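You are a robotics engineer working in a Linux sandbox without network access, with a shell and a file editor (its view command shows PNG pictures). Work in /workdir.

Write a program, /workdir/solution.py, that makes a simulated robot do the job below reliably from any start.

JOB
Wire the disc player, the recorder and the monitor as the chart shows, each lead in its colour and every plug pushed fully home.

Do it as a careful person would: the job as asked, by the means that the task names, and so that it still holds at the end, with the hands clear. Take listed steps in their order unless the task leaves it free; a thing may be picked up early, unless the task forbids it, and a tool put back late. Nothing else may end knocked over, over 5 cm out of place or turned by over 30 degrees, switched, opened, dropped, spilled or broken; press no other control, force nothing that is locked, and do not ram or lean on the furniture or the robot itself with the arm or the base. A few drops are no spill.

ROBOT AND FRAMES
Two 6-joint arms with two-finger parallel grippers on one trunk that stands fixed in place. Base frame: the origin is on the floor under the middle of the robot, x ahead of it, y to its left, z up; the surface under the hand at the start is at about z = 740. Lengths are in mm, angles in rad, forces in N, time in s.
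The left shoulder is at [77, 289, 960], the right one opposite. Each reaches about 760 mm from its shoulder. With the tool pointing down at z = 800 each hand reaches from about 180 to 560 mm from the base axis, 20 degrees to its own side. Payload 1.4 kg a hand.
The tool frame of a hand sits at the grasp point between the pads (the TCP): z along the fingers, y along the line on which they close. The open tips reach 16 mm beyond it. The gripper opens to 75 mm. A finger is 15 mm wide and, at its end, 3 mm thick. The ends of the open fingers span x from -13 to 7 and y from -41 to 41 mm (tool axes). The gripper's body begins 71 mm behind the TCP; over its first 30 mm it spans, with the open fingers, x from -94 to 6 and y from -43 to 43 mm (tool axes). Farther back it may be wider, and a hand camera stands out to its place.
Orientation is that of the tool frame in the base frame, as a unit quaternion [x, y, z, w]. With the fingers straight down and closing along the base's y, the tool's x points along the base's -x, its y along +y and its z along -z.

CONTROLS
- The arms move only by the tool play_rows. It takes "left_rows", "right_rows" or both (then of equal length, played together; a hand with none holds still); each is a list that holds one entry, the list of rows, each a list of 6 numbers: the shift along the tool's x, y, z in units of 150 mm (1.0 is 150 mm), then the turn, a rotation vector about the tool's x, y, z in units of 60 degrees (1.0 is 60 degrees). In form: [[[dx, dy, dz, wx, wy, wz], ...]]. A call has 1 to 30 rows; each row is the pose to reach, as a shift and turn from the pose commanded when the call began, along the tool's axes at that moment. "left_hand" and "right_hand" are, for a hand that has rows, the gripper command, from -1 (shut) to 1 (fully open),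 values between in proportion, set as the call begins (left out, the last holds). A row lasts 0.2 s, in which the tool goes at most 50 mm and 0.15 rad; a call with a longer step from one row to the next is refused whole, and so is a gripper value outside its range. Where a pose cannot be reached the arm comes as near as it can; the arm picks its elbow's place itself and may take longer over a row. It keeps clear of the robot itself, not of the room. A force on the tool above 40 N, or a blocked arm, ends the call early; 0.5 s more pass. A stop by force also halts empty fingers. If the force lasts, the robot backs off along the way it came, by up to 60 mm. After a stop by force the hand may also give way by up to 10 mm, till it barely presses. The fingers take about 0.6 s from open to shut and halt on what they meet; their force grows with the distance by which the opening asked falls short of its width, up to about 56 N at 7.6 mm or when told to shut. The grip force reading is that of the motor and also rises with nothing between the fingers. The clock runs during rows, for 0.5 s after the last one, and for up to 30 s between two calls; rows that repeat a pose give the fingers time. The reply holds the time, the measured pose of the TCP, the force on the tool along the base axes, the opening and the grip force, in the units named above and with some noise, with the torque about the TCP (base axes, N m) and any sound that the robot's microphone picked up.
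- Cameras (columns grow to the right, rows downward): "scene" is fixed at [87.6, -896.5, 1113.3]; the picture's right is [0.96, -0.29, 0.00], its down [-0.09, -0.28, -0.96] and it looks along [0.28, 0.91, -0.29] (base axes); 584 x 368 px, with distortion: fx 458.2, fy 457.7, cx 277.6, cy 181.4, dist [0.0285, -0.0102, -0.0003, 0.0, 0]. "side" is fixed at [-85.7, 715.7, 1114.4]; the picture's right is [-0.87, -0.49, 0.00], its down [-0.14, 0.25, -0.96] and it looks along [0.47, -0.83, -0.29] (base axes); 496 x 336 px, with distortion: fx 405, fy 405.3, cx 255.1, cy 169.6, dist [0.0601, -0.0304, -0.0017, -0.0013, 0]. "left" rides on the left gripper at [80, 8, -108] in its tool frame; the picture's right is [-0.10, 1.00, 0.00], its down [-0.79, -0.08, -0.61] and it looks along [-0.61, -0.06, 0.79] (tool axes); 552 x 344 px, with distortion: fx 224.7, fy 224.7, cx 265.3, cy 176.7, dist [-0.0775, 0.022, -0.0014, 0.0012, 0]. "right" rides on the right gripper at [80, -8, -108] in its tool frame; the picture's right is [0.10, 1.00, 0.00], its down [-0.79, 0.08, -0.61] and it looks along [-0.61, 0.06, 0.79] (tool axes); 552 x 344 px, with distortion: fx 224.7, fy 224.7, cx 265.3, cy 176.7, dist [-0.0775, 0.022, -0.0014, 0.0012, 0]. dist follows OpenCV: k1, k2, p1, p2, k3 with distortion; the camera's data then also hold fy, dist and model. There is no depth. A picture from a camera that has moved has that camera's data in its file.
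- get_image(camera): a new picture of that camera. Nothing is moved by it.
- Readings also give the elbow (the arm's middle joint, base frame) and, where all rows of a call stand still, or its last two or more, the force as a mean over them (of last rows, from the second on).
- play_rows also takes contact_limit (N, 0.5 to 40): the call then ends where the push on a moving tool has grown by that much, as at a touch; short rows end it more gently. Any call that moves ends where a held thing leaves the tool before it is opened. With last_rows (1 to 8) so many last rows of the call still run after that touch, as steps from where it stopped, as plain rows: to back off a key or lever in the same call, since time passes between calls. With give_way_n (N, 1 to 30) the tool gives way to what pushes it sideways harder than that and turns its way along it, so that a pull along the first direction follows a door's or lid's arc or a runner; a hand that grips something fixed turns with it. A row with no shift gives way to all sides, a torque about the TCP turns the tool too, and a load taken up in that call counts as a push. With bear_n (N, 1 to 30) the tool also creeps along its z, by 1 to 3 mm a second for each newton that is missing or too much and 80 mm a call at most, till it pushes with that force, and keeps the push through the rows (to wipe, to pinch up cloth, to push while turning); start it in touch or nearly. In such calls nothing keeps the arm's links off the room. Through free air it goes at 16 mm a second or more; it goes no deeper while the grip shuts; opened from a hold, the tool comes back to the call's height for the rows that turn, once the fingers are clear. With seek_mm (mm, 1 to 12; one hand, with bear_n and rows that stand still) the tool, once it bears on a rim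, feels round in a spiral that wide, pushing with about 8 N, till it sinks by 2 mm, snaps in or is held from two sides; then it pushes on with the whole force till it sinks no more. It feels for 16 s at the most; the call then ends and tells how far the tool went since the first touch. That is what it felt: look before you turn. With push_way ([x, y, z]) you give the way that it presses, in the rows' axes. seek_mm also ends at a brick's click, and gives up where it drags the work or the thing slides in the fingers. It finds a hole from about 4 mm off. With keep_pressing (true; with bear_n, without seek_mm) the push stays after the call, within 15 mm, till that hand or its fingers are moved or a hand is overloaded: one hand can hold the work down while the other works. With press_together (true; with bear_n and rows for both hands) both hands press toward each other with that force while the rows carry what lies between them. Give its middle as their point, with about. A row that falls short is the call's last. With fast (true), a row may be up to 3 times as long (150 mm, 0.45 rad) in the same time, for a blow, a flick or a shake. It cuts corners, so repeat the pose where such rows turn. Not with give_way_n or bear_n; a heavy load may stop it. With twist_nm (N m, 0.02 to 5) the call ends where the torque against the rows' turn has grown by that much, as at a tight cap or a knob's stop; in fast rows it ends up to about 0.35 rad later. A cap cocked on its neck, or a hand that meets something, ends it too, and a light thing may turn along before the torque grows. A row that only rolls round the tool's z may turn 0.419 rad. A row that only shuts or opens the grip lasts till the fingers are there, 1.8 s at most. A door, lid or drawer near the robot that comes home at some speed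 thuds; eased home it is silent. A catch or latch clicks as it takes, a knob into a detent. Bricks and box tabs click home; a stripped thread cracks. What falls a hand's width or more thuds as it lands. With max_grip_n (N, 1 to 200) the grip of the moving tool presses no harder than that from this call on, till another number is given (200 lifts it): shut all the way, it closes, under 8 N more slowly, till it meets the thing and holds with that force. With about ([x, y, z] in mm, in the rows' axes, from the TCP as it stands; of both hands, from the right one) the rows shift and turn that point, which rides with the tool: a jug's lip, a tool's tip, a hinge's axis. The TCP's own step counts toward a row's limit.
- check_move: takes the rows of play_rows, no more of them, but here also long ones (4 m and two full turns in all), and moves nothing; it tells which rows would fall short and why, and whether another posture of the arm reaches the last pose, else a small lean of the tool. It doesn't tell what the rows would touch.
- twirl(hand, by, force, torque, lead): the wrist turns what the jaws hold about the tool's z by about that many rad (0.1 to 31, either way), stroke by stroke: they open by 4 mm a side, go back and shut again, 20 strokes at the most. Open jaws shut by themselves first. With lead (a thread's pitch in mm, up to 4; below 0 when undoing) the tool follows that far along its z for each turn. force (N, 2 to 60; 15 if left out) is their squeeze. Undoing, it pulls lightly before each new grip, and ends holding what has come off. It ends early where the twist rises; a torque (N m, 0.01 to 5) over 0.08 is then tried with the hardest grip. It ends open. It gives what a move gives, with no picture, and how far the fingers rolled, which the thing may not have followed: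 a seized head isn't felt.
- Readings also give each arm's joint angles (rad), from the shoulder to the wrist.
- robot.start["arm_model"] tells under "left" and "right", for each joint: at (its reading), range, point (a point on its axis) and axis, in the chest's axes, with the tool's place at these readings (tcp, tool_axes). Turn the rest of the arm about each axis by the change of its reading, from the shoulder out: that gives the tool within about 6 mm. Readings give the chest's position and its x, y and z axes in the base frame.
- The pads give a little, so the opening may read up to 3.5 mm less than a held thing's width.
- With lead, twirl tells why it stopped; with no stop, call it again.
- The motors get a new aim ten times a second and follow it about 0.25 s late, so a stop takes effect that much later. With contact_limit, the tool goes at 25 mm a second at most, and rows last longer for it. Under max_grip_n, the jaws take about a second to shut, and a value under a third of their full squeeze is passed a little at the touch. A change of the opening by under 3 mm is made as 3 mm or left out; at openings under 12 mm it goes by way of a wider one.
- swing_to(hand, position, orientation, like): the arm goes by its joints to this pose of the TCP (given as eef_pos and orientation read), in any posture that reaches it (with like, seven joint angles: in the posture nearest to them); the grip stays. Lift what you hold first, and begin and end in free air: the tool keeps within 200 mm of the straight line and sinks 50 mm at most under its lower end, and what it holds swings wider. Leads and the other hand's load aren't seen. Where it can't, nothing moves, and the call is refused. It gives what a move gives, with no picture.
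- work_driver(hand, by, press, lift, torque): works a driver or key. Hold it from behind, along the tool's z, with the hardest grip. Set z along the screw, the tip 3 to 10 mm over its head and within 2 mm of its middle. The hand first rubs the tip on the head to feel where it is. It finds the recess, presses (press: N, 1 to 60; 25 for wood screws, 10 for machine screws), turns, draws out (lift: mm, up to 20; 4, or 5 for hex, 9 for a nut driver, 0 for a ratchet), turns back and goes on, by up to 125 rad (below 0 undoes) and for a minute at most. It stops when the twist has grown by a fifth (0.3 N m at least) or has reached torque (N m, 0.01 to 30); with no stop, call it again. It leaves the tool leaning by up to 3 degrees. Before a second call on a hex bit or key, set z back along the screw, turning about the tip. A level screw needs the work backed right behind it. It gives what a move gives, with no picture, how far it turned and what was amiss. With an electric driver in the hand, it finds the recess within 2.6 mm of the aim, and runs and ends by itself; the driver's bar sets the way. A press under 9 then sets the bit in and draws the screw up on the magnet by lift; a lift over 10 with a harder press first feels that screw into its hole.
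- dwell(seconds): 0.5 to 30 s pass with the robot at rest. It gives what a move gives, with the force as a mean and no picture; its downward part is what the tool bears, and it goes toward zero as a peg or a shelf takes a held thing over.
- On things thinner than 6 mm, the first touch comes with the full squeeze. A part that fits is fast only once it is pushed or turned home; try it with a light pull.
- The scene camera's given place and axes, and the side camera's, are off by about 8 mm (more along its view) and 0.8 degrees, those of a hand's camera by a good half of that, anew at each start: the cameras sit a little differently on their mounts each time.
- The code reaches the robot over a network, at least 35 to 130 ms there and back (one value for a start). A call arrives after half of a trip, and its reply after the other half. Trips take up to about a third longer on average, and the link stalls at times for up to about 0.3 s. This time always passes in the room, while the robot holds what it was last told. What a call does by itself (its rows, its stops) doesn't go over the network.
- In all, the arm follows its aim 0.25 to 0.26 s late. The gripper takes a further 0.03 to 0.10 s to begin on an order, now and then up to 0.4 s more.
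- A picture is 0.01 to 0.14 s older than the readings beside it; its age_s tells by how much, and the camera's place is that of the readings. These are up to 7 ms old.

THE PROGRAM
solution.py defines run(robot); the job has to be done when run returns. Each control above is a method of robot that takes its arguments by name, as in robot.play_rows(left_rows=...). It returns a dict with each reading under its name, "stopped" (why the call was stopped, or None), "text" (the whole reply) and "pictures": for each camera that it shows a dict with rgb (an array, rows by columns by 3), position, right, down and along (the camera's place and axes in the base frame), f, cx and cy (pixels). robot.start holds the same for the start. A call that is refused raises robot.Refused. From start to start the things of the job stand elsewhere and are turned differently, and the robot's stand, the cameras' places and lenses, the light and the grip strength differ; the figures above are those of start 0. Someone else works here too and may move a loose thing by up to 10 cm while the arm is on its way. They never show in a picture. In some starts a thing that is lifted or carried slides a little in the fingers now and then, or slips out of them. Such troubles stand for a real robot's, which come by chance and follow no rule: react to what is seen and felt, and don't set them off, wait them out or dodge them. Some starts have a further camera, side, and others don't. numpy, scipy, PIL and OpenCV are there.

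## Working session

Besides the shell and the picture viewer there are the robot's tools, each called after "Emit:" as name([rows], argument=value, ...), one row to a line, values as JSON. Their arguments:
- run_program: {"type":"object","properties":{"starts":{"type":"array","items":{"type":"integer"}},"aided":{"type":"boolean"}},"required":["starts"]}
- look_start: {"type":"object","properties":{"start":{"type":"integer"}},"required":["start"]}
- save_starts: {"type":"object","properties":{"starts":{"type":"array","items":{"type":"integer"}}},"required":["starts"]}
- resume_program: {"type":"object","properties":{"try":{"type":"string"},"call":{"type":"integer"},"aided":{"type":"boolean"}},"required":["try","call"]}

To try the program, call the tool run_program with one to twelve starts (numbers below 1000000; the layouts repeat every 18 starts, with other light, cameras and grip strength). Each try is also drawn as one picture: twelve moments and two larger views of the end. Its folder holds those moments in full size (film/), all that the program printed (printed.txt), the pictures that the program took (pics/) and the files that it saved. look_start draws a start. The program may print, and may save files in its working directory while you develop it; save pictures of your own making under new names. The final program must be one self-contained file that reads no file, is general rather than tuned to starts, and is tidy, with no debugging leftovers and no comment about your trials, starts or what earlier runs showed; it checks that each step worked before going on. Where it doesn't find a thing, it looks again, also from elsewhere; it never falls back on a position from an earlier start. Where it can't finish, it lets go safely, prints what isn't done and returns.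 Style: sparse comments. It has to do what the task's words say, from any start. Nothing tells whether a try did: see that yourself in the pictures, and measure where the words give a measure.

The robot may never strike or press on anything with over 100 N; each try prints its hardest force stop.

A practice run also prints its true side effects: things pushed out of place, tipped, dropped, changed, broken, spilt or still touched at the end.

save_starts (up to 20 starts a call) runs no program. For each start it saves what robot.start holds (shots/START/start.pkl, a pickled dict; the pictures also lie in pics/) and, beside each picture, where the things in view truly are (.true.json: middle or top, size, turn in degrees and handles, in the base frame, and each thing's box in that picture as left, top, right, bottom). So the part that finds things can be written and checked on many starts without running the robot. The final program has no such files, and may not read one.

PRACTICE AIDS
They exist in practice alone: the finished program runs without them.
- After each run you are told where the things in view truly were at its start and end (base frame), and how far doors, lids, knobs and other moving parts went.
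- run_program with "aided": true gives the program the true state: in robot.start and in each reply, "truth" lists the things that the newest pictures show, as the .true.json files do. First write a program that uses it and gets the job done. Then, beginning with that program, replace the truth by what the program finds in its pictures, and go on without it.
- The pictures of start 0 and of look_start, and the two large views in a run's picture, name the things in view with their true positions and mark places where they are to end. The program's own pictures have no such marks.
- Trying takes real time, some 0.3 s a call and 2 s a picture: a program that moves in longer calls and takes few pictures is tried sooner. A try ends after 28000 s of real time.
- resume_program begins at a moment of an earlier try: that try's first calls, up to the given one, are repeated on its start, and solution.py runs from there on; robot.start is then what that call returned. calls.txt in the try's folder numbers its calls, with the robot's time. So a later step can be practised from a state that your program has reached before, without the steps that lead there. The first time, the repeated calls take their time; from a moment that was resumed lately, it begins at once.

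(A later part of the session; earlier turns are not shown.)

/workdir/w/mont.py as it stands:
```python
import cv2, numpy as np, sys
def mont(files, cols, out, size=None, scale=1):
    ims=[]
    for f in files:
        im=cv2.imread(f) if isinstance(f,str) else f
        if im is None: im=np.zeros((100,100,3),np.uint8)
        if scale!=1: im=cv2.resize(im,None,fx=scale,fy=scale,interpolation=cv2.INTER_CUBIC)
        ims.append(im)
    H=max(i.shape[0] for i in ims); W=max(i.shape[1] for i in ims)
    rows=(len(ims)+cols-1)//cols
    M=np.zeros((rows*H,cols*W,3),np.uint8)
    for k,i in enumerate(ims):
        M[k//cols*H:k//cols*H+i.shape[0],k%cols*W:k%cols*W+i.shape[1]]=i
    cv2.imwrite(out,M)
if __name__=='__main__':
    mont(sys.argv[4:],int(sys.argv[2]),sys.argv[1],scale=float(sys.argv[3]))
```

```bash
cd /workdir && sed -n 1,360p w/job.py
```

```text
from plugs import *
from scipy.optimize import linear_sum_assignment

# ---------------------------------------------------------------- the job

CHART = [('red', (0, 'RIGHT OUT'), (1, 'RIGHT IN')),
         ('white', (1, 'AUDIO OUT'), (2, 'AUDIO IN')),
         ('white', (0, 'LEFT OUT'), (1, 'LEFT IN')),
         ('yellow', (0, 'VIDEO OUT'), (1, 'VIDEO IN')),
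         ('black', (1, 'ANT OUT'), (2, 'ANT IN')),
         ('yellow', (1, 'VIDEO OUT'), (2, 'VIDEO IN'))]
CABLE = 325.
PITCH = np.radians(28)
OPEN = 24.
GRIP = np.array([.85, 0, 11.45])  # a held plug's centre in the tool frame
AXIS, LEFT, NORMAL = tool_axes(0, PITCH)  # ahead, left and up of a held plug
FREE = {'yellow': 6.5, 'white': 6.5, 'red': 6.5, 'black': 2.}  # how deep a straight plug goes in with a light push
NARROW = [.02 * k for k in (-1, -2, -3, -4, -5, -4, -3, -2, -1, 0, 1, 2, 1, 0)]  # tilts that rock a plug
WIDE = [.03 * k for k in (-1, -2, -3, -4, -5, -6, -7, -8, -7, -6, -5, -4, -3, -2, -1, 0, 1, 2, 3, 2, 1, 0)]
GRIPS = [(0, PITCH), (0, 0), (np.pi, PITCH), (np.pi, 0)]  # the hand's heading from the plug's, and its pitch


class Failed(Exception):
    pass


class Tangled(Failed):
    """The plug cannot be taken from where it lies."""


class Lead:
    def __init__(self, colour, *sockets):
        self.colour, self.sockets = colour, sockets
        self.open = list(sockets)
        self.plugs, self.misses, self.unsure = [], [], []
        self.looks = 0


class Job:
    def __init__(self, robot):
        self.robot, self.world = robot, World()
        self.arms = [Arm(robot, side) for side in ('left', 'right')]
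        self.leads = [Lead(*link) for link in CHART]
        self.stands = [10., 12., 15.]  # the push that each device takes without sliding, N
        for arm, other in zip(self.arms, self.arms[::-1]):
            view = View(robot.start['pictures'][arm.side])
            arm.mount, _ = fit_mount([(view, arm.width)], arm.told_mount(view, *arm.home))
            arm.other = other

    def note(self, *words):
        pass

    # ------------------------------------------------------------ seeing and moving

    def look(self, arm, **options):
        reply = self.robot.get_image(camera=arm.side)
        arm.snapped |= 'snap' in reply['text']
        view = View(reply['pictures'][arm.side])
        p, R = arm.told_mount(view, *arm.chain(arm.q)[:2])
        R = view.R @ R.T
        arm.arrive(arm.solve(view.p - R @ p, R, arm.q))
        view.free = finger_mask(view, arm.mount, arm.width)
        self.world.observe(arm, view, **options)
        view.maps = colour_maps(view)
        return view

    def joints(self, arm, p, R, q=None):
        return arm.solve(p, R, arm.q if q is None else q, lambda q: self.world.tool(arm, q))

    def move(self, arm, poses, opening=None, step=36., **options):
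        """Go straight through the true poses, slowing down at the end."""
        poses = [self.world.tool(arm)] + poses
        turns = [turn_of(a[1].T @ b[1]) for a, b in zip(poses, poses[1:])]
        ends = np.cumsum([0] + [max(np.linalg.norm(b[0] - a[0]), 330 * np.linalg.norm(w), 1e-3)
                                for a, b, w in zip(poses, poses[1:], turns)])
        path, q, s = [], arm.q, 0.
        while s < ends[-1]:
            k = np.searchsorted(ends, s, 'right') - 1
            s = min(s + np.clip(.65 * (ends[-1] - s), 2.5, step), ends[k + 1])
            t = (s - ends[k]) / (ends[k + 1] - ends[k])
            q = self.joints(arm, poses[k][0] + t * (poses[k + 1][0] - poses[k][0]), poses[k][1] @ turn(turns[k] * t), q)
            path.append(q)
        return arm.follow(path, int(step < 10), opening, **options)

    def route(self, arm, p, R, height):
        """Poses that lead up, across in front of the devices, and down to the pose."""
        if arm.other.sign * (self.world.tool(arm.other)[0][1] - p[1]) < 330:
            self.park(arm.other)
        p0, R0 = self.world.tool(arm)
        p, z = np.array(p, float), self.world.table + height
        a, b = p0 + UP * max(z - p0[2], 0), p + UP * max(z - p[2], 0)
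        start, end = (np.array([np.arctan2(-M[0, 1], M[1, 1]), np.arcsin(-M[2, 0])]) for M in (R0, R))
        poses = [(a, R0)]
        n = int(max(np.linalg.norm(b - a) / 40, abs(end - start).max() / .5)) + 1
        for t in np.arange(1, n) / n:
            spot, (yaw, pitch) = a + (b - a) * t, start + (end - start) * t
            if all(self.world.known):
                room = 60 + 50 * (1 - pitch / PITCH)
                spot[0] -= max(room - self.world.clearance(spot + np.outer([-45, 0, 45], [0, 1, 0])).min(), 0)
            poses.append((spot, tool_axes(yaw, pitch)))
        return poses + [(b, R), (p, R)]

    def travel(self, arm, p, R, opening=None, height=110.):
        done = self.move(arm, self.route(arm, p, R, height), opening, rest=2)
        if not done and np.linalg.norm(self.world.tool(arm)[0] - p) > 60 or arm.strain() > 45:
            self.relax(arm)
            raise Tangled('the %s hand was held back' % arm.side)

    def park(self, arm):
        if abs(self.world.tool(arm)[0] - [290, 400 * arm.sign, 930]).max() > 40:
            self.travel(arm, [290, 400 * arm.sign, 930], tool_axes(0, 0), 0)

    def scan(self, x, y):
        """A picture from above of the table about this point."""
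        arm, spot = self.arms[int(y < 0)], np.array([x - 60, np.clip(y, -480, 480), 920])
        spot[0] -= max(115 - self.world.clearance(spot + np.outer([-60, 0, 60], [0, 1, 0])).min(), 0)
        spot[0] = np.clip(spot[0], 300, 420)
        self.travel(arm, spot, tool_axes(0, 0), 0)
        view = self.look(arm, doubt=1.5)
        for d in range(3):
            if self.world.missing(view, d):
                found = self.world.recover(arm, view, d)
                self.note('RECOVER', d, found, self.world.place(d))
        return view

    # ------------------------------------------------------------ finding the devices and the leads

    def survey(self):
        """Find the three panels, and with them the errors of both arms."""
        for back, aside, up in ((0, 0, 0), (-30, 70, -20), (20, -60, 20)):
            for arm in self.arms:
                for (x, y, z), yaw, pitch, opening in (((320, 40, 870), 0, 25, 75), ((330, 230, 860), 10, 25, 0),
                                                       ((310, 400, 900), 0, 12, 75)):
                    self.travel(arm, [x - back, (y + aside) * arm.sign, z + up],
                                tool_axes(*np.radians([yaw * arm.sign, pitch])), opening)
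                    self.look(arm, search=True)
            if all(self.world.known) and all(map(self.world.calibrated, self.arms)):
                return
        raise Failed('a device was not found')

    def find_leads(self):
        found = []
        for x, ys in ((0, (-400, -250, -90, 90, 250, 400)), (480, (330, 170, 10, -170, -330))):
            for y in ys:
                found += lying_plugs(self.scan(x, y), self.world, COLOURS)
            found = merged(found)
            if all(sum(p.colour == c and p.worth > .5 for p in found) >= 2 * sum(c == link[0] for link in CHART)
                   for c in COLOURS):
                break
        self.note('found', found)
        for colour in COLOURS:
            leads = sorted((lead for lead in self.leads if lead.colour == colour), key=lambda lead: lead.sockets[0][0])
            plugs = [p for p in found if p.colour == colour][:6]
            plugs += [Plug(colour, self.front_of(lead)) for lead in leads for _ in lead.sockets]
            pairs = min(pairings(plugs, len(leads)), key=lambda pairs: sum(unlike_ends(*pair) for pair in pairs))
            for lead, pair in zip(leads, sorted(pairs, key=lambda pair: -max(pair, key=lambda p: p.worth).centre[1])):
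                lead.plugs = pair
                for plug in pair:
                    plug.cable = trace(plug)

    def front_of(self, lead):
        middle = np.mean([self.world.socket(*socket)[0] for socket in lead.sockets], 0)
        return np.array([middle[0] - 130, middle[1], self.world.table + RADIUS])

    def loop(self, lead):
        """Roughly where the lead hangs once both its plugs are in."""
        (a, way_a), (b, way_b) = (self.world.socket(*socket) for socket in lead.sockets)
        legs = [spot - np.outer((0, 10, 20, 30), way) for spot, way in ((a, way_a), (b, way_b))]
        a, b, t = a - 40 * way_a, b - 40 * way_b, np.linspace(0, 1, 50)[:, None]
        for k in range(20, 260, 4):
            X = (1 - t) ** 2 * (a * (1 + 2 * t) - 3 * t * k * way_a) + t ** 2 * (b * (3 - 2 * t) - 3 * (1 - t) * k * way_b)
            if np.linalg.norm(np.diff(X, axis=0), axis=1).sum() > CABLE:
                break
        return np.vstack([legs[0], X, legs[1][::-1]])

    def loops(self):
        return [self.loop(lead) for lead in self.leads if not lead.open]

    def points(self, leads):
        """Where these leads hang or lie."""
        return np.vstack([np.empty((0, 3))] + [self.loop(lead) for lead in leads if not lead.open]
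                         + [spot.centre for lead in leads for plug in lead.plugs for spot in plug.cable]
                         + [plug.points(np.arange(-20, 30, 10)) for lead in leads for plug in lead.plugs])

    def others(self, lead):
        return self.points([other for other in self.leads if other is not lead])

    def next_lead(self, leads):
        """The lead to begin with, so that no plug has a cable beside or over it when its turn comes."""
        def harm(a, b):
            gaps = np.array([np.linalg.norm((loops[a] - p.centre)[:, :2], axis=1).min() for p in b.plugs])
            middle, way = np.mean([p.centre for p in a.plugs], 0), unit(sum(ahead(p.yaw) for p in a.plugs))
            on_top = any(-170 < (p.centre - middle) @ way < 0 and abs((p.centre - middle) @ np.cross(UP, way)) < 48
                         for p in b.plugs)
            under = np.array([within(loops[a], p.centre) for p in sorted(b.plugs, key=lambda p: -p.centre[1])])
            spanned = np.array([within(loops[a], spot) for spot in loops[b][[2, -3]]])
            wraps = len(under) == 2 and abs(under - (spanned > .5)).sum() * (.7 * under.max() - .4 * under.min())
            return (np.clip((34 - gaps) / 16, 0, 1).sum() + .4 * on_top + wraps
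                    + 1.5 * sum(crowding(p, self.points([b])) for p in a.plugs))

        loops = {lead: self.loop(lead) for lead in leads}
        cost = {(a, b): harm(a, b) for a, b in itertools.permutations(leads, 2)}
        order = min(itertools.permutations(leads),
                    key=lambda order: round(sum(cost[pair] for pair in itertools.combinations(order, 2)), 1))
        self.note('order', [(l.colour, l.sockets[0][0]) for l in order], sum(cost[pair] for pair in itertools.combinations(order, 2)))
        return order[0]

    def assign(self, lead, colour, found):
        """Update the loose plugs of a colour from those found. Tells whether all of this lead's are among them."""
        old = [(other, p) for other in self.leads if other.colour == colour for p in other.plugs]
        cost = np.array([[70. if other is lead else 120.] * (len(found) + len(old)) for other, _ in old], ndmin=2)
        for (i, (other, was)), (j, now) in itertools.product(enumerate(old), enumerate(found)):
            gap = np.linalg.norm(was.centre - now.centre)
            cost[i, j] = (min(.2 * gap, 35) if other is lead else gap) + 20 / (1 + 2 * now.worth)
            cost[i, j] += sum(max(np.linalg.norm(now.centre - s) - CABLE - 30, 0) for s in self.fixed(other))
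        picks = linear_sum_assignment(cost)[1]
        if any(other is lead and j >= len(found) for (other, _), j in zip(old, picks)):
            return False
        for (_, plug), j in zip(old, picks):
            if j < len(found):
                plug.become(found[j])
        return True

    def fixed(self, lead):
        return [self.world.socket(*socket)[0] for socket in lead.sockets if socket not in lead.open]

    def loose_plugs(self, view):
        """The plugs that a picture shows; those in line with a plug that is in, or with its cable, count less."""
        found = lying_plugs(view, self.world, {lead.colour for lead in self.leads if lead.plugs})
        for plug in found:
            leads = [lead for lead in self.leads if lead.colour == plug.colour]
            X = np.vstack([np.empty((0, 3))] + [self.loop(lead) for lead in leads if not lead.open]
                          + [spot - 25 * ahead(0) for lead in leads for spot in self.fixed(lead)])
            X[:, 2] -= np.interp(self.world.clearance(X), (50, 130), (0, 40))
            gap = np.linalg.norm(np.cross(X - view.p, unit(plug.centre - view.p)), axis=1).min(initial=99)
            plug.worth *= np.clip(gap / 35, .1, 1)
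        return found

    def refind(self, lead):
        """Look again for the lead's loose plugs, and note where the others lie now."""
        x, y = np.mean([p.centre for p in lead.plugs], 0)[:2]
        for spot in self.fixed(lead):
            y = np.clip(y, spot[1] - 150, spot[1] + 150)
        lead.looks += 1
        y += 25 * (lead.looks % 3 - 1) * (lead.looks > 2)
        found = []
        for dx, dy, least in ((0, 0, .3), (60, 100, .3), (60, -100, .3), (-60, 240, .2), (-60, -240, .12)):
            found = merged(found + self.loose_plugs(self.scan(x + dx, y + dy)))
            own = [p for p in found if p.colour == lead.colour and p.worth > least]
            self.note('refind', [p for p in found if p.colour == lead.colour and p.worth > .1])
            if self.assign(lead, lead.colour, own):
                break
        else:
            if not self.assign(lead, lead.colour, own * 2):  # one plug may hide the other
                raise Failed('a %s plug was not found' % lead.colour)
        for colour in {p.colour for p in found} - {lead.colour}:
            self.assign(None, colour, [p for p in found if p.colour == colour and p.worth > .3])

    # ------------------------------------------------------------ taking and carrying a plug

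    def grasp_pose(self, plug, grip, lift=0., shift=0.):
        R = tool_axes(plug.yaw + grip[0], grip[1])
        return np.r_[plug.centre[:2], self.world.table + RADIUS + lift] + shift - R @ GRIP, R

    def clear(self, p, R):
        """Whether the hand stays off the devices, and the open fingers off the plugs that are in."""
        X = p + HAND @ R.T
        if (self.world.clearance(X) < np.where(X[:, 2] > self.world.table + 92, -20, 8)).any():
            return False
        sockets = [self.world.socket(*s) for lead in self.leads for s in lead.sockets if s not in lead.open]
        x, y, z = ((np.reshape([spot - way * s for spot, way in sockets for s in (5, 15, 25, 35)], (-1, 3)) - p) @ R).T
        front, thick = np.interp(-z, -FINGER_FRONT[:, 2], FINGER_FRONT[:, 0]), np.interp(-z, *(FINGER_BACK * [0, 1, -1]).T[:0:-1])
        return not ((front - 4 < x) & (x < 14) & (abs(y) < OPEN / 2 + thick + 3) & (z < 15)).any()

    def reach(self, arm, p, R):
        return arm.reaches(p, R, lambda q: self.world.tool(arm, q)) - .07

    def can_grip(self, arm, spot, grip, spare=0.):
        pose = self.grasp_pose(spot, grip)
        return self.clear(*pose) and self.reach(arm, *pose) > -spare

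    def locate(self, arm, plug, reach):
        """Correct the plug's place from a near picture. Gives the picture, and how far off the plug was."""
        view = self.look(arm)
        seen = lying_plugs(view, self.world, [plug.colour], plug.centre, reach, plug.yaw)
        self.note('seen', seen)
        best = max(seen, key=lambda p: p.worth - .15 * (np.linalg.norm(p.centre - plug.centre) > 8), default=None)
        if best is None or best.worth < .1 + .15 * (np.linalg.norm(best.centre - plug.centre) > 8):
            return view, None
        gap = np.linalg.norm(best.centre - plug.centre)
        plug.centre, plug.yaw = best.centre, best.yaw
        return view, gap

    def reach_for(self, arm, lead, plug, grip):
        """Bring the open fingers just above the plug, with other cables swept aside."""
        self.travel(arm, *self.grasp_pose(plug, grip, 60), 0)
        above, gap = self.locate(arm, plug, 25)
        if gap is None or not self.can_grip(arm, plug, grip, .05):
            raise Failed('a %s plug had moved' % plug.colour)
        loops = np.vstack([np.empty((0, 3))] + self.loops())
        shift = next(shift for shift in free_shifts(above, self.world, plug, loops[self.world.clearance(loops) < 75])
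                     if all(self.clear(*self.grasp_pose(plug, grip, 16, shift * t)) for t in (.3, .6, 1)))
        self.note('shift', shift)
        self.move(arm, [self.grasp_pose(plug, grip, lift, shift) for lift in (52, 16)])
        if np.linalg.norm(shift) > 3:
            self.move(arm, [self.grasp_pose(plug, grip, 16)], step=8, learn=False)
        if np.linalg.norm(self.world.tool(arm)[0] - self.grasp_pose(plug, grip, 16)[0]) > 10:
            raise Tangled('a cable hung over a %s plug' % plug.colour)
        arm.send([arm.order] * 2, OPEN)
        near, gap = self.locate(arm, plug, 18)
        if gap and gap > 8:
            raise Failed('a %s plug had moved' % plug.colour)
        # Deep shadow looks like black cable, so black counts only where that lead is known to pass.
        black = self.points([other for other in self.leads if other.colour == 'black' != plug.colour])
        colours = COLOURS[:3 + (np.linalg.norm((black - plug.centre)[:, :2], axis=1).min(initial=99) < 25)]
        area = fouling(plug, (above, near), colours)
        self.note('fouling', area)
        if area > 25 + 15 * len(lead.misses):
            raise Tangled('a cable lay beside a %s plug' % plug.colour)

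    def pinch(self, arm, spot, grip, least, most):
        """Grip with the fingertips on the table. Gives the spot in the tool frame."""
        self.move(arm, [self.grasp_pose(spot, grip, lift) for lift in (11, -2.5)], step=6, learn=False)
        p, R = self.world.tool(arm)
        if p[2] - self.grasp_pose(spot, grip)[0][2] > 4.5:
            raise Tangled('the fingers did not get down beside a %s lead' % spot.colour)
        arm.send([arm.q] * 4, 0)
        self.note('held', (spot.centre - p) @ R, arm.width)
        if not least < arm.width < most:
            raise Failed('a %s lead was missed' % spot.colour)
        return (spot.centre - p) @ R

    def haul(self, arm, poses, stage=50., **options):
        """Take what is held through the poses in short stages, so that a cable that has caught is not pulled on."""
        part, width = [], arm.width
        for pose in poses:
            part.append(pose)
            if pose is poses[-1] or np.linalg.norm(pose[0] - self.world.tool(arm)[0]) > stage:
                self.move(arm, part, rest=1 + (pose is poses[-1]), **options)
                part = []
                if arm.width < .6 * width:
                    raise Failed('a lead slipped out')
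                if np.linalg.norm(self.world.tool(arm)[0] - pose[0]) > 16:
                    raise Tangled('a cable caught')

    def carry(self, arm, p, R):
        self.haul(arm, self.route(arm, p, R, 85.))

    def put_down(self, arm, plug, grip):
        self.travel(arm, *self.grasp_pose(plug, grip, 10), height=85.)
        self.move(arm, [self.grasp_pose(plug, grip, -1)], step=5, learn=False)

    def let_go(self, arm):
        arm.send([arm.q] * 3, OPEN)
        p, R = self.world.tool(arm)
        self.move(arm, [(p + UP * 20 - R @ AXIS * 3, R), (p + UP * 45 - R @ AXIS * 25, R)])

    # ------------------------------------------------------------ plugging in

    def socket_pose(self, socket, tip, depth, lift=0., nod=0., swing=0.):
```

```bash
cd /workdir && sed -n 361,701p w/job.py; cat w/dev.py w/stub.py w/merge.py w/t30.py w/ed.py
```

```text
        """The pose that sets the pin's tip so deep in the socket."""
        spot, way = self.world.socket(*socket)
        R = tool_axes(self.world.place(socket[0])[2] + swing, PITCH - nod)
        return spot + way * depth + UP * lift - R @ tip, R

    def felt(self, arm, socket, tip, push=np.zeros(3)):
        """The pin's tip from the socket, as the arm bends under this push: depth, left, up."""
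        q = arm.q - BENDING * (push @ arm.jacobian(arm.q, tip)[:3])
        (p, R), (spot, way) = self.world.tool(arm, q), self.world.socket(*socket)
        return np.array([way, np.cross(UP, way), UP]) @ (p + R @ tip - spot)

    def sight_panel(self, arm, d, **options):
        """A picture that is sure to show where panel d stands."""
        view = self.look(arm, **options)
        return sum(mark[0] == d for mark in view.marks) >= 2 or self.world.recover(arm, view, d)

    def check_grip(self, arm, socket, colour, tip):
        """Carry the plug before its socket, dip it against the table's blue and see where its tip is."""
        for depth, lift in ((-75, 25), (-110, 40)):
            self.carry(arm, *self.socket_pose(socket, tip, depth, lift, PITCH - .1))
            seen = tip_error(self.look(arm), arm.mount, tip, AXIS)
            self.note('tip', seen and seen[0])
            if seen and abs(seen[0] - TIP_SHOWS[colour]) < 5:
                error = seen[0] - TIP_SHOWS[colour]
                rise = error * (.25 if error > 0 else .7)  # a tip that shows high has mostly slid ahead
                return tip + NORMAL * rise + AXIS * (error - rise * (seen[1] @ NORMAL)) / (seen[1] @ AXIS)
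        if seen:
            raise Failed('a %s plug sat askew in the fingers' % colour)
        return tip

    def approach(self, arm, socket, tip):
        """Bring the pin near the socket, guided by the panel's print."""
        self.move(arm, [self.socket_pose(socket, tip, -32, 15), self.socket_pose(socket, tip, -25)], step=25)
        if not self.sight_panel(arm, socket[0]):
            self.move(arm, [self.socket_pose(socket, tip, -90, 35)], rest=2)
            if not self.sight_panel(arm, socket[0]):
                raise Failed('the %s was lost from sight' % PANELS[socket[0]].name.lower())
            self.move(arm, [self.socket_pose(socket, tip, -32, 15), self.socket_pose(socket, tip, -25)], step=25)
            self.look(arm)
        self.move(arm, [self.socket_pose(socket, tip, -12)], step=8)
        self.look(arm)

    def creep(self, arm, socket, tip, *depths):
        arm.creep([self.joints(arm, *self.socket_pose(socket, tip, depth)) for depth in depths])

    def line_up(self, arm, socket, tip):
        """Bring the pin just before the hole."""
        for depths in ((-7,), (-17, -12, -7), (-20, -12, -7)):
            self.move(arm, [self.socket_pose(socket, tip, depth) for depth in depths], step=8)
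            misses = [self.felt(arm, socket, tip)]
            for depth in (-5.5, -4.2, -3):
                if np.linalg.norm(misses[-1][1:]) > .7:
                    self.creep(arm, socket, tip, depth)
                    misses.append(self.felt(arm, socket, tip))
            self.note('aim', *misses)
            if np.linalg.norm(misses[-1][1:]) < 1.3:
                return
        if np.linalg.norm(misses[-1][1:]) > 5:
            raise Tangled('a cable caught')

    def press(self, arm, socket, tip, force, depth=None, down=0., nods=None):
        """Push along the socket, and down, which keeps the device from sliding. With nods, the plug is rocked."""
        way = self.world.socket(*socket)[1]
        push = (way * force - UP * down) / 1000
        depth = self.felt(arm, socket, tip, push)[0] if depth is None else depth
        depth += np.copysign(4, force)
        orders = []
        for k, nod in enumerate(nods or (0, 0)):
            q = self.joints(arm, *self.socket_pose(socket, tip, depth, 0, nod, .03 * (-1) ** k * bool(nods)))
            torque = arm.jacobian(q, tip - AXIS * 5)[:3].T @ push
            orders.append(q + torque * (1 / STIFFNESS + BENDING))
        if not nods:
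            orders += arm.lead(q, self.joints(arm, *self.socket_pose(socket, tip, depth + np.copysign(10, force)), q) - q)
        done = arm.send(orders)
        felt = self.felt(arm, socket, tip, push * done)
        self.note('push', force, down, '%.2f' % min(nods or [0]), felt, 'SNAP' * arm.snapped)
        return felt, done

    def relax(self, arm):
        arm.send([(arm.q + arm.order) / 2, arm.q, arm.q])

    def enter(self, arm, socket, tip):
        """Set the pin into the socket's mouth. Gives how deep it sits, and whether it is in or on the panel."""
        self.creep(arm, socket, tip, *np.linspace(self.felt(arm, socket, tip)[0], 2, 5)[1:])
        first, last = (self.press(arm, socket, tip, force)[0] for force in (3, 7))
        if arm.snapped or (2.5 < last[0] - first[0] and 4 < last[0] < 16 and abs(last[1:]).max() < 4):
            return last[0], True
        self.move(arm, [self.socket_pose(socket, tip, last[0] + 7, -6)], step=4, learn=False)
        self.note('drag', self.felt(arm, socket, tip))
        return last[0], self.felt(arm, socket, tip)[2] > -4.5 and abs(last[1:]).max() < 7 and arm.width > 8

    def seat(self, arm, socket, tip, depth, due):
        """Rock the plug under a growing push till it snaps home. It should slide freely to the depth due."""
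        d, start = socket[0], self.world.socket(*socket)[0]
        for force in (9, 11, 13, 15, 17, 19, 21, 23, 25):
            if arm.snapped:
                break
            wide = force in (15, 21) or (force == 11 and depth < due)
            felt, done = self.press(arm, socket, tip, force, depth, max(force - self.stands[d], 0), WIDE if wide else NARROW)
            if arm.width < 8 or abs(felt[1:]).max() > 9:
                break
            if not arm.snapped and (not done or felt[0] > max(depth, due + 3) + 6):
                self.relax(arm)
                self.world.loosen(d, 8)
                self.sight_panel(arm, d, doubt=2)
                slid = np.linalg.norm(self.world.socket(*socket)[0] - start)
                self.note('slid %.1f' % slid, self.felt(arm, socket, tip))
                if slid > 4:
                    self.stands[d] = max(min(self.stands[d], force) - 3, 6)
                if slid > 25:
                    break
                felt = self.felt(arm, socket, tip)
            depth = felt[0]
        self.relax(arm)
        self.world.loosen(d, 3)
        return arm.snapped

    def draw_out(self, arm, socket, tip):
        """Pull lightly. Tells whether the plug came free."""
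        depth = self.felt(arm, socket, tip)[0]
        for force in (-1, -3, -5, -7):
            if self.press(arm, socket, tip, force, depth, nods=NARROW[::2])[0][0] < min(depth, 0) - 6:
                break
        self.relax(arm)
        return self.felt(arm, socket, tip)[0] < min(depth, 0) - 3

    def plug_in(self, arm, socket, colour, centre):
        """Tells whether the plug was heard to snap home; if not, it has stuck on the way."""
        for offsets in (((0, 0), (0, 2.2), (1.7, 0), (-1.7, 0)), ((0, 0), (0, -2.2), (0, 4.4))):
            tip = self.check_grip(arm, socket, colour, centre + AXIS * TIP[colour])
            for left, up in offsets:
                aim = tip - LEFT * left - NORMAL * up
                self.approach(arm, socket, aim)
                self.line_up(arm, socket, aim)
                arm.snapped = False
                depth, inside = self.enter(arm, socket, aim)
                self.note('ENTER', colour, socket, (left, up), '%.1f' % depth, inside)
                if inside and (self.seat(arm, socket, aim, depth, FREE[colour]) or not self.draw_out(arm, socket, aim)):
                    self.note('RESULT', socket, 'heard' if arm.snapped else 'SILENT')
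                    return arm.snapped
                self.move(arm, [self.socket_pose(socket, tip, -30)], step=15)
                if arm.width < 8:
                    raise Failed('a %s plug slipped out' % colour)
                if inside or abs(depth) > 9:
                    break
                sight = unit(tip - arm.mount[0])
                tip = tip - sight * depth / (sight @ AXIS)  # the camera cannot tell this error
        raise Failed('a %s plug would not go in' % colour)

    def push_home(self, arm, lead, socket):
        """Take a fresh hold of a plug that is part way in, and push it home."""
        tip, depth = GRIP + AXIS * TIP[lead.colour], FREE[lead.colour] + 2
        self.travel(arm, *self.socket_pose(socket, tip, depth - 15, 40), OPEN)
        self.sight_panel(arm, socket[0])
        self.move(arm, [self.socket_pose(socket, tip, depth - 4, 18), self.socket_pose(socket, tip, depth)], step=8)
        arm.send([arm.q] * 4, 0)
        arm.snapped = False
        if 8 < arm.width < 13:
            self.seat(arm, socket, tip, self.felt(arm, socket, tip)[0], 0)
        self.note('PUSH HOME', socket, arm.snapped)
        if arm.snapped:
            lead.unsure.remove(socket)

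    # ------------------------------------------------------------ the whole

    def trouble(self, lead, spot, others):
        """The cost of gripping here, from what lies near and what has failed here before."""
        return 450 * crowding(spot, others) + 800 * sum(np.linalg.norm(spot.centre - at) < 14 for at in lead.misses)

    def inserting_arms(self, socket):
        return [arm for arm in self.arms if self.reach(arm, *self.socket_pose(socket, GRIP + AXIS * 31, 12)) > 0]

    def holds(self, spot):
        """The arms and grips that can take hold here."""
        arms = sorted(self.arms, key=lambda arm: -arm.sign * spot.centre[1])
        return [(arm, grip) for arm in arms for grip in GRIPS if self.can_grip(arm, spot, grip)]

    def relay(self, lead, plug, socket):
        """The best way to lay a plug anew: the spot to grip, the arm, the grip, the spot's new place and the plug's."""
        loops, arms = self.loops(), self.inserting_arms(socket)
        others = np.vstack([self.others(lead)] + [p.points(np.arange(-40, 30, 10)) for p in lead.plugs if p is not plug]
                           + [spot - np.outer(range(0, 100, 10), ahead(0)) for spot in self.fixed(lead)])
        moves = []
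        for spot in [plug] + plug.cable[3:22:2]:
            if spot is plug:
                ends = [[Plug(plug.colour, self.front_of(lead) + [dx, dy, 0], np.copysign(yaw, plug.yaw))] * 2
                        for dx, dy, yaw in itertools.product((30, 0, -30), range(-300, 301, 30), (0, .7, 1.4))]
            else:
                ends = [trail(plug, spot, -length * ahead(spot.yaw + bend))
                        for length in (45, 80, 115) for bend in np.arange(-3, 4) * .45]
            holds, cost = self.holds(spot), self.trouble(lead, spot, others) + 2 * np.linalg.norm(spot.centre - plug.centre)
            for place, result in ends * bool(holds):
                extra = (np.linalg.norm(place.centre - spot.centre) * .6 + self.trouble(lead, result, others)
                         - 4 * np.linalg.norm((others - result.centre)[:, :2], axis=1).min(initial=40)
                         + sum(10 * max(np.linalg.norm(p.centre - s) - 220, 0) for s in self.fixed(lead) for p in (place, result))
                         + sum(400 * (within(loop, spot.centre) - within(loop, place.centre)) ** 2
                               + 150 * within(loop, result.centre) for loop in loops))
                moves.append((cost + extra, spot, holds, place, result))
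        best = np.inf, None
        for cost, spot, holds, place, result in sorted(moves, key=lambda move: move[0]):
            if cost > best[0]:
                break
            hold = next((hold for hold in holds if self.can_grip(hold[0], place, hold[1])), None)
            if hold and self.clear(*self.grasp_pose(place, hold[1], shift=(spot.centre - place.centre) / 2)):
                if not any(self.can_grip(arm, result, GRIPS[0]) for arm in arms):
                    cost += 350 if self.clear(*self.grasp_pose(result, GRIPS[0])) else 900
                best = min(best, (cost, (spot, *hold, place, result)), key=lambda b: b[0])
        return best[1]

    def choose(self, lead):
        """The lead's next step, as a method and its arguments."""
        others, options = self.others(lead), []
        for plug, socket in itertools.product(lead.plugs, lead.open):
            cost, spot = 0., self.world.socket(*socket)[0]
            for mate in (p for p in lead.plugs if p is not plug):
                side = 1 if socket == lead.sockets[0] else -1
                beyond = side * (spot[1] - mate.centre[1])
                cost += np.linalg.norm(mate.centre - spot) + 900 * (side * (plug.centre[1] - mate.centre[1]) < 0)
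                cost += 600 * (beyond < 45) + 400 * (abs(beyond) < 45 and self.world.clearance(mate.centre) < 100)
            options.append((cost + 1500, plug, socket, None))
            for arm in self.inserting_arms(socket):
                if self.can_grip(arm, plug, GRIPS[0]):
                    options.append((cost + self.trouble(lead, plug, others) - .05 * arm.sign * spot[1], plug, socket, arm))
        for _, plug, socket, arm in sorted(options, key=lambda option: option[0]):
            if arm:
                return self.connect, plug, plug, arm, GRIPS[0], socket
            relay = self.relay(lead, plug, socket)
            if relay:
                return self.lay_anew, plug, *relay
        raise Failed('a %s plug lies out of reach' % lead.colour)

    def take(self, lead, plug, arm, grip):
        """Lift a plug off the table. Gives its centre in the tool frame."""
        self.reach_for(arm, lead, plug, grip)
        centre = self.pinch(arm, plug, grip, 8, 13)
        p, R = self.world.tool(arm)
        self.haul(arm, [(p + UP * 25 - ahead(plug.yaw) * 12, R)])
        return centre

    def connect(self, lead, plug, spot, arm, grip, socket):
        centre = self.take(lead, spot, arm, grip)
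        if not self.plug_in(arm, socket, lead.colour, GRIP + AXIS * (AXIS @ (centre - GRIP))):
            lead.unsure.append(socket)
        lead.open.remove(socket)
        lead.plugs.remove(plug)

    def lay_anew(self, lead, plug, spot, arm, grip, place, result):
        """Carry the plug to a better place, or draw it there by its cable, keeping low so as to tie no knot."""
        if spot is plug:
            self.take(lead, plug, arm, grip)
            self.carry(arm, *self.grasp_pose(place, grip, 40))
            self.put_down(arm, place, grip)
        else:
            self.travel(arm, *self.grasp_pose(spot, grip, 16), 0)
            arm.send([arm.order] * 2, OPEN)
            self.pinch(arm, spot, grip, .5, 5)
            shift = place.centre - spot.centre
            self.haul(arm, [self.grasp_pose(trail(plug, spot, shift * t)[0], grip, lift)
                            for t, lift in ((.1, 7), (.4, 7), (.7, 7), (1, 2))], 20., step=12, learn=False)
        plug.centre = result.centre

    def attempt(self, lead, step, plug, spot, arm, grip, *goal):
        try:
            step(lead, plug, spot, arm, grip, *goal)
        except (Failed, self.robot.Refused) as why:
            print('Trying again:', why)
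            self.note('FAILED', why)
            lead.misses += [spot.centre] * (1 + isinstance(why, Tangled))
            if 8 < arm.width < 20 and self.world.tool(arm)[0][2] > self.world.table + 30:
                self.put_down(arm, spot, grip)
            for d in range(3):
                self.world.loosen(d, 3)
        self.let_go(arm)

    def wire(self, lead):
        for _ in range(8):
            if lead.open:
                self.refind(lead)
                choice = self.choose(lead)
                self.note('next', choice[0].__name__, choice[1], choice[2] is not choice[1] and choice[2], choice[3].side, np.degrees(choice[4]), choice[5:])
                self.attempt(lead, *choice)
                self.make_sure(lead)

    def make_sure(self, lead):
        """Push again on the plugs that were not heard to snap home."""
        for socket in list(lead.unsure):
            arm = max(self.arms, key=lambda arm: self.reach(arm, *self.socket_pose(socket, GRIP + AXIS * 31, 12)))
            self.push_home(arm, lead, socket)
            self.let_go(arm)

    def inspect(self):
        """Reopen any socket that is seen to be empty."""
        for y in (-280, -120, 40, 200, 360):
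            empty = [mark[:2] for mark in self.scan(0, y).marks if mark[2] == 0 and mark[4] > .82]
            self.note('empty', empty)
            for lead in self.leads:
                for d, label in lead.sockets:
                    if (d, PANELS[d].sockets[label][0]) in empty and (d, label) not in lead.open:
                        lead.open.append((d, label))
                        lead.unsure = [socket for socket in lead.unsure if socket != (d, label)]
                        lead.plugs.append(Plug(lead.colour, self.front_of(lead)))

    def work(self):
        self.survey()
        self.find_leads()
        for _ in range(3):
            waiting = [lead for lead in self.leads if lead.open or lead.unsure]
            while waiting:
                lead = self.next_lead(waiting)
                waiting.remove(lead)
                try:
                    self.make_sure(lead)
                    self.wire(lead)
                except Failed as why:
                    print('Put off:', why)
                    self.note('PUT OFF', why)
            self.inspect()
            if not any(lead.open or lead.unsure for lead in self.leads):
                break

    def finish(self):
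        for lead in self.leads:
            for d, label in lead.open:
                print('Not done: no %s plug in %s of the %s' % (lead.colour, label, PANELS[d].name.lower()))
            for d, label in lead.unsure:
                print('Not done: the plug in %s of the %s may not be home' % (label, PANELS[d].name.lower()))
        for arm in self.arms:
            try:
                self.park(arm)
            except (Failed, self.robot.Refused) as why:
                print('Not done:', why)


def run(robot):
    job = Job(robot)
    try:
        job.work()
    except (Failed, robot.Refused) as why:
        print('Stopped:', why)
    finally:
        job.finish()
import sys,time,pickle,traceback,builtins
sys.path.insert(0,'/workdir/w')
import job
from job import *
np.set_printoptions(precision=1,suppress=True,linewidth=200)
rad=np.radians
Plug.__repr__=lambda p:'<%s %.0f %.0f %.0f° w%.2f>'%(p.colour,p.centre[0],p.centre[1],np.degrees(p.yaw),p.worth)
_dbg=[]
def dbg(*a):
    if not _dbg: _dbg.append(open('dbg.txt','w'))
    _dbg[0].write(' '.join(str(x) for x in a)+'\n');_dbg[0].flush()
class Cap(Exception): pass
class Counted:
    cap=1000
    def __init__(s,r,n=0): s.r=r;s.n=n;s.start=r.start;s.Refused=r.Refused;s.truth=None;s.moves=[]
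    def __getattr__(s,k):
        f=getattr(s.r,k)
        def g(**kw):
            s.n+=1
            if s.n>s.cap: raise Cap()
            r=f(**kw)
            if k=='get_image': s.last=r
            extra=[l for l in r.get('text','').split('\n') if ('out of reach' in l or not l.startswith(('left','right','time','chest','stops so far'))) and k!='get_image']
            if extra or r.get('stopped'): dbg('   TEXT',s.n,r.get('stopped'),extra)
            return r
        return g
class Dev(Job):
    def __init__(s,robot):
        s.log=[];s.moves=[];s.t0=time.time();Job.__init__(s,Counted(robot))
    def note(s,*w): dbg('[%d #%d]'%(s.robot.n,len(s.log)-1),*w)
    def look(s,a,**kw):
        w=s.world;b=w.camera(a,a.q);v=Job.look(s,a,**kw);r=s.robot.last;f=sys._getframe(1).f_code.co_name
        pic=dict(r['pictures'][a.side]);pic['rgb']=cv2.imencode('.png',pic['rgb'])[1]
        jump=v.p+140*v.R[:,2]-b[0]-140*b[1][:,2]
        s.log.append(dict(side=a.side,tag=f,pic=pic,q=a.q,order=a.order,play=a.play,width=a.width,pose=(v.p,v.R),mount=a.mount,x=w.x.copy(),truth=r.get('truth'),tool=w.tool(a),n=s.robot.n,marks=len(v.marks),jump=jump,lead=getattr(s,'now',None)))
        if np.linalg.norm(jump)>8 or len(v.marks)<3: s.note('   look',f,a.side,len(v.marks),'jump',jump)
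        return v
    def move(s,a,poses,*x,**kw):
        q0=a.q;ok=Job.move(s,a,poses,*x,**kw);p,R=s.world.tool(a)
        s.moves.append(dict(side=a.side,q0=q0,q=a.q,order=a.order,target=s.joints(a,*poses[-1]),lag=a.lag.copy(),err=p-poses[-1][0],kw=kw,tag=sys._getframe(1).f_code.co_name,slack=a.slack(a.q)))
        if np.linalg.norm(p-poses[-1][0])>7: s.note('   move',a.side,poses[-1][0],'err',p-poses[-1][0])
        return ok
    def wire(s,lead):
        if not lead.open: return
        s.now=lead.colour;s.snap('lead%d'%s.leads.index(lead));s.note('==== lead',lead.colour,lead.sockets,'t %.0f'%(time.time()-s.t0));return Job.wire(s,lead)
    def refind(s,lead):
        s.cur=lead;s.snap('p%d'%s.robot.n);return Job.refind(s,lead)
    def true(s,arm,socket,*w):
        T=s.robot.get_image(camera=arm.side).get('truth') or [];spot=s.world.socket(*socket)[0]
        T=[t for t in T if t['name']==s.now+' plug' and t['centre'][2]>760]
        if not T: return
        t=min(T,key=lambda t:np.linalg.norm(np.array(t['centre'])-spot))
        s.note('   true',*w,t['centre'],'tilt',t['tilt']-90,'yaw',t['yaw']+90)
    def enter(s,arm,socket,tip):
        r=Job.enter(s,arm,socket,tip)
        if not r[1] or r[0]<4: s.true(arm,socket)
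        return r
    def connect(s,lead,plug,spot,arm,grip,socket):
        Job.connect(s,lead,plug,spot,arm,grip,socket);s.after=socket
    def let_go(s,arm):
        Job.let_go(s,arm)
        if getattr(s,'after',None): s.after=None;s.look(arm)
    def snap(s,name):
        dbg('SNAP',name,'call',s.robot.n)
        for a in s.arms: a.robot=None
        for l in s.leads:
            for p in l.plugs: p.view=None
        pickle.dump({**{k:v for k,v in s.__dict__.items() if k not in('robot','log','moves')},'n':s.robot.n},open('snap_%s.pkl'%name,'wb'))
        for a in s.arms: a.robot=s.robot
    def save(s):
        pickle.dump(s.log,open('log.pkl','wb'));pickle.dump(s.moves,open('moves.pkl','wb'));dbg('END t %.0f calls %d'%(time.time()-s.t0,s.robot.n))
def resume(robot,run,name,cls=Dev):
    st=pickle.load(open('/workdir/runs/%s/snap_%s.pkl'%(run,name),'rb'))
    c=cls.__new__(cls);c.__dict__.update(st);c.robot=Counted(robot,st['n']);c.log=[];c.moves=[];c.t0=time.time()
    for a in c.arms: a.robot=c.robot
    return c
import sys; sys.path.insert(0,'/workdir/w')
from dev import *
def run(robot):
    c=Dev(robot)
    try: c.work();c.finish()
    except (Failed,Cap) as why: print('Stopped',repr(why))
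    finally: c.save()
import re
parts=[open('/workdir/w/%s.py'%n).read() for n in ('core','plugs','job')]
parts[1]=parts[1].replace('from core import *\n\n','')
parts[2]=parts[2].replace('from plugs import *\n','').replace('from scipy.optimize import linear_sum_assignment\n\n','')
parts[0]=parts[0].replace('import least_squares','import least_squares, linear_sum_assignment')
s='\n\n'.join(parts)
s=s.replace('    def note(self, *words):\n        pass\n\n','')
s=re.sub(r'^ *self\.note\(.*\n','',s,flags=re.M)
compile(s,'solution.py','exec')
open('/workdir/w/merged.py','w').write(s)
print(len(s.split('\n')),'lines')
from lay import *
def fresh(run):
    j=first_state(run);L=iter([l for l in load(run)[6:] if l['tag']=='scan']);j.scan=lambda x,y:view_of(next(L))
    j.leads=[Lead(*k) for k in CHART];j.find_leads();return j
if __name__=='__main__':
  out={}
  for k,run in RUNS.items():
    j=fresh(run);out[k]=j
    for a,b in itertools.combinations(j.leads,2):
        c=[x for p in a.plugs for q in b.plugs for x in covered(p,q)]
        if c: print(k,a.colour,a.sockets[0][0],b.colour,b.sockets[0][0],[(x[0].tolist(),float(x[1]),float(x[2])) for x in c])
    j.note=None;j.scan=None
  pickle.dump(out,open('fresh.pkl','wb'))
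def sub(s,a,b):
    assert s.count(a)==1,(s.count(a),a)
    return s.replace(a,b)
def between(s,a,b,new):
    i=s.index(a);j=s.index(b,i);return s[:i]+new+s[j:]
```

```bash
cd /workdir/w && cat lay.py && cat show.py && ls ../runs | tail -30
```

```text
from show import *
def first_state(run):
    fs=glob.glob('/workdir/runs/%s/snap_lead*.pkl'%run)
    st=min((pickle.load(open(f,'rb')) for f in fs),key=lambda s:s['n'])
    j=Dev.__new__(Dev);j.__dict__.update(st);j.note=lambda *a:None
    for l in j.leads:
        l.misses=[];l.unsure=[];l.looks=0;l.laid=[]
        for p in l.plugs:
            if not hasattr(p,'cable'): p.cable=[]
    return j
RUNS={0:'028_start0',1:'028_start1',2:'049_start20',3:'039_start3',4:'031_start4',5:'028_start5',6:'049_start24',8:'031_start8',9:'031_start9',10:'025_start10',11:'031_start11',12:'039_start12',13:'049_start31',14:'049_start32',15:'039_start15',16:'039_start16'}
def ortho(run,S=.85):
    L=[l for l in load(run)[6:12] if l['tag']=='scan']
    Y,X=np.meshgrid(np.arange(480,-420,-1/S),np.arange(580,190,-1/S));P=np.dstack([X,Y,X*0+L[-1]['x'][9]-41])
    best=np.zeros(X.shape);im=np.zeros(X.shape+(3,))
    for l in L:
        v=view_of(l);c,f=v.sample(P);w=(f>.99)/np.linalg.norm(P-v.p,axis=-1);m=w>best;im[m]=c[m];best[m]=w[m]
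    return np.clip(im[...,::-1]*1.15,0,255).astype(np.uint8).copy()
BGR=dict(red=(0,0,255),yellow=(0,255,255),white=(255,255,255),black=(0,0,0))
def draw(k,run,S=.85):
    im=ortho(run,S);j=first_state(run)
    for l in j.leads:
        for x,y,_ in j.loop(l): cv2.circle(im,(int((480-y)*S),int((580-x)*S)),1,BGR[l.colour],-1)
    cv2.putText(im,str(k),(5,22),0,.8,(0,255,0),2);return im
if __name__=='__main__':
    ks=list(map(int,sys.argv[1:]));mont([draw(k,RUNS[k]) for k in ks],2,'/workdir/w/a.png')
import sys;sys.path.insert(0,'/workdir/w')
from dev import *
from mont import mont
import glob
def load(run):
    L=pickle.load(open(sorted(glob.glob('/workdir/runs/%s*/log.pkl'%run),key=len)[0],'rb'))
    for l in L:
        if l['pic']['rgb'].ndim<3: l['pic']['rgb']=cv2.imdecode(l['pic']['rgb'],1)
    return L
def view_of(l):
    v=View(l['pic']);v.p,v.R=l['pose'];v.free=finger_mask(v,l['mount'],l['width']);v.maps=colour_maps(v);return v
def world_of(l):
    w=World();w.x=l['x'].copy();w.known=[True]*3;return w
NEAR=(156,90,416,290)
def show(run,sel,cols=3,crop=None,scale=1,out='/workdir/w/a.png',gain=1.2):
    L=load(run);ims=[]
    for i,l in enumerate(L):
        if not (sel(i,l) if callable(sel) else i in sel): continue
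        im=l['pic']['rgb'][::-1,::-1,::-1]
        if crop: im=im[crop[1]:crop[3],crop[0]:crop[2]]
        im=cv2.resize(np.clip(im*gain,0,255).astype(np.uint8),None,fx=scale,fy=scale,interpolation=cv2.INTER_CUBIC)
        cv2.putText(im,'%d %s %s'%(i,l['side'][0],l['tag']),(4,16),0,.55,(0,255,0),1);ims.append(im)
    mont(ims,cols,out)
031_start4
031_start6
031_start8
031_start9
032_start2
033_start2
034_start2
035_start2
036_start4
037_start4
038_start6
039_start12
039_start13
039_start14
039_start15
039_start16
039_start3
040_start2
041_start2
042_start2
043_start2
044_start6
045_start6
046_start8
047_start8
048_start13
049_start20
049_start24
049_start31
049_start32
```

```bash
cd /workdir/w && python3 lay.py 13 14 10 6 16 11 && python3 -c "
import cv2;print(cv2.imread('a.png').shape)"
```

```text
(996, 1530, 3)
```

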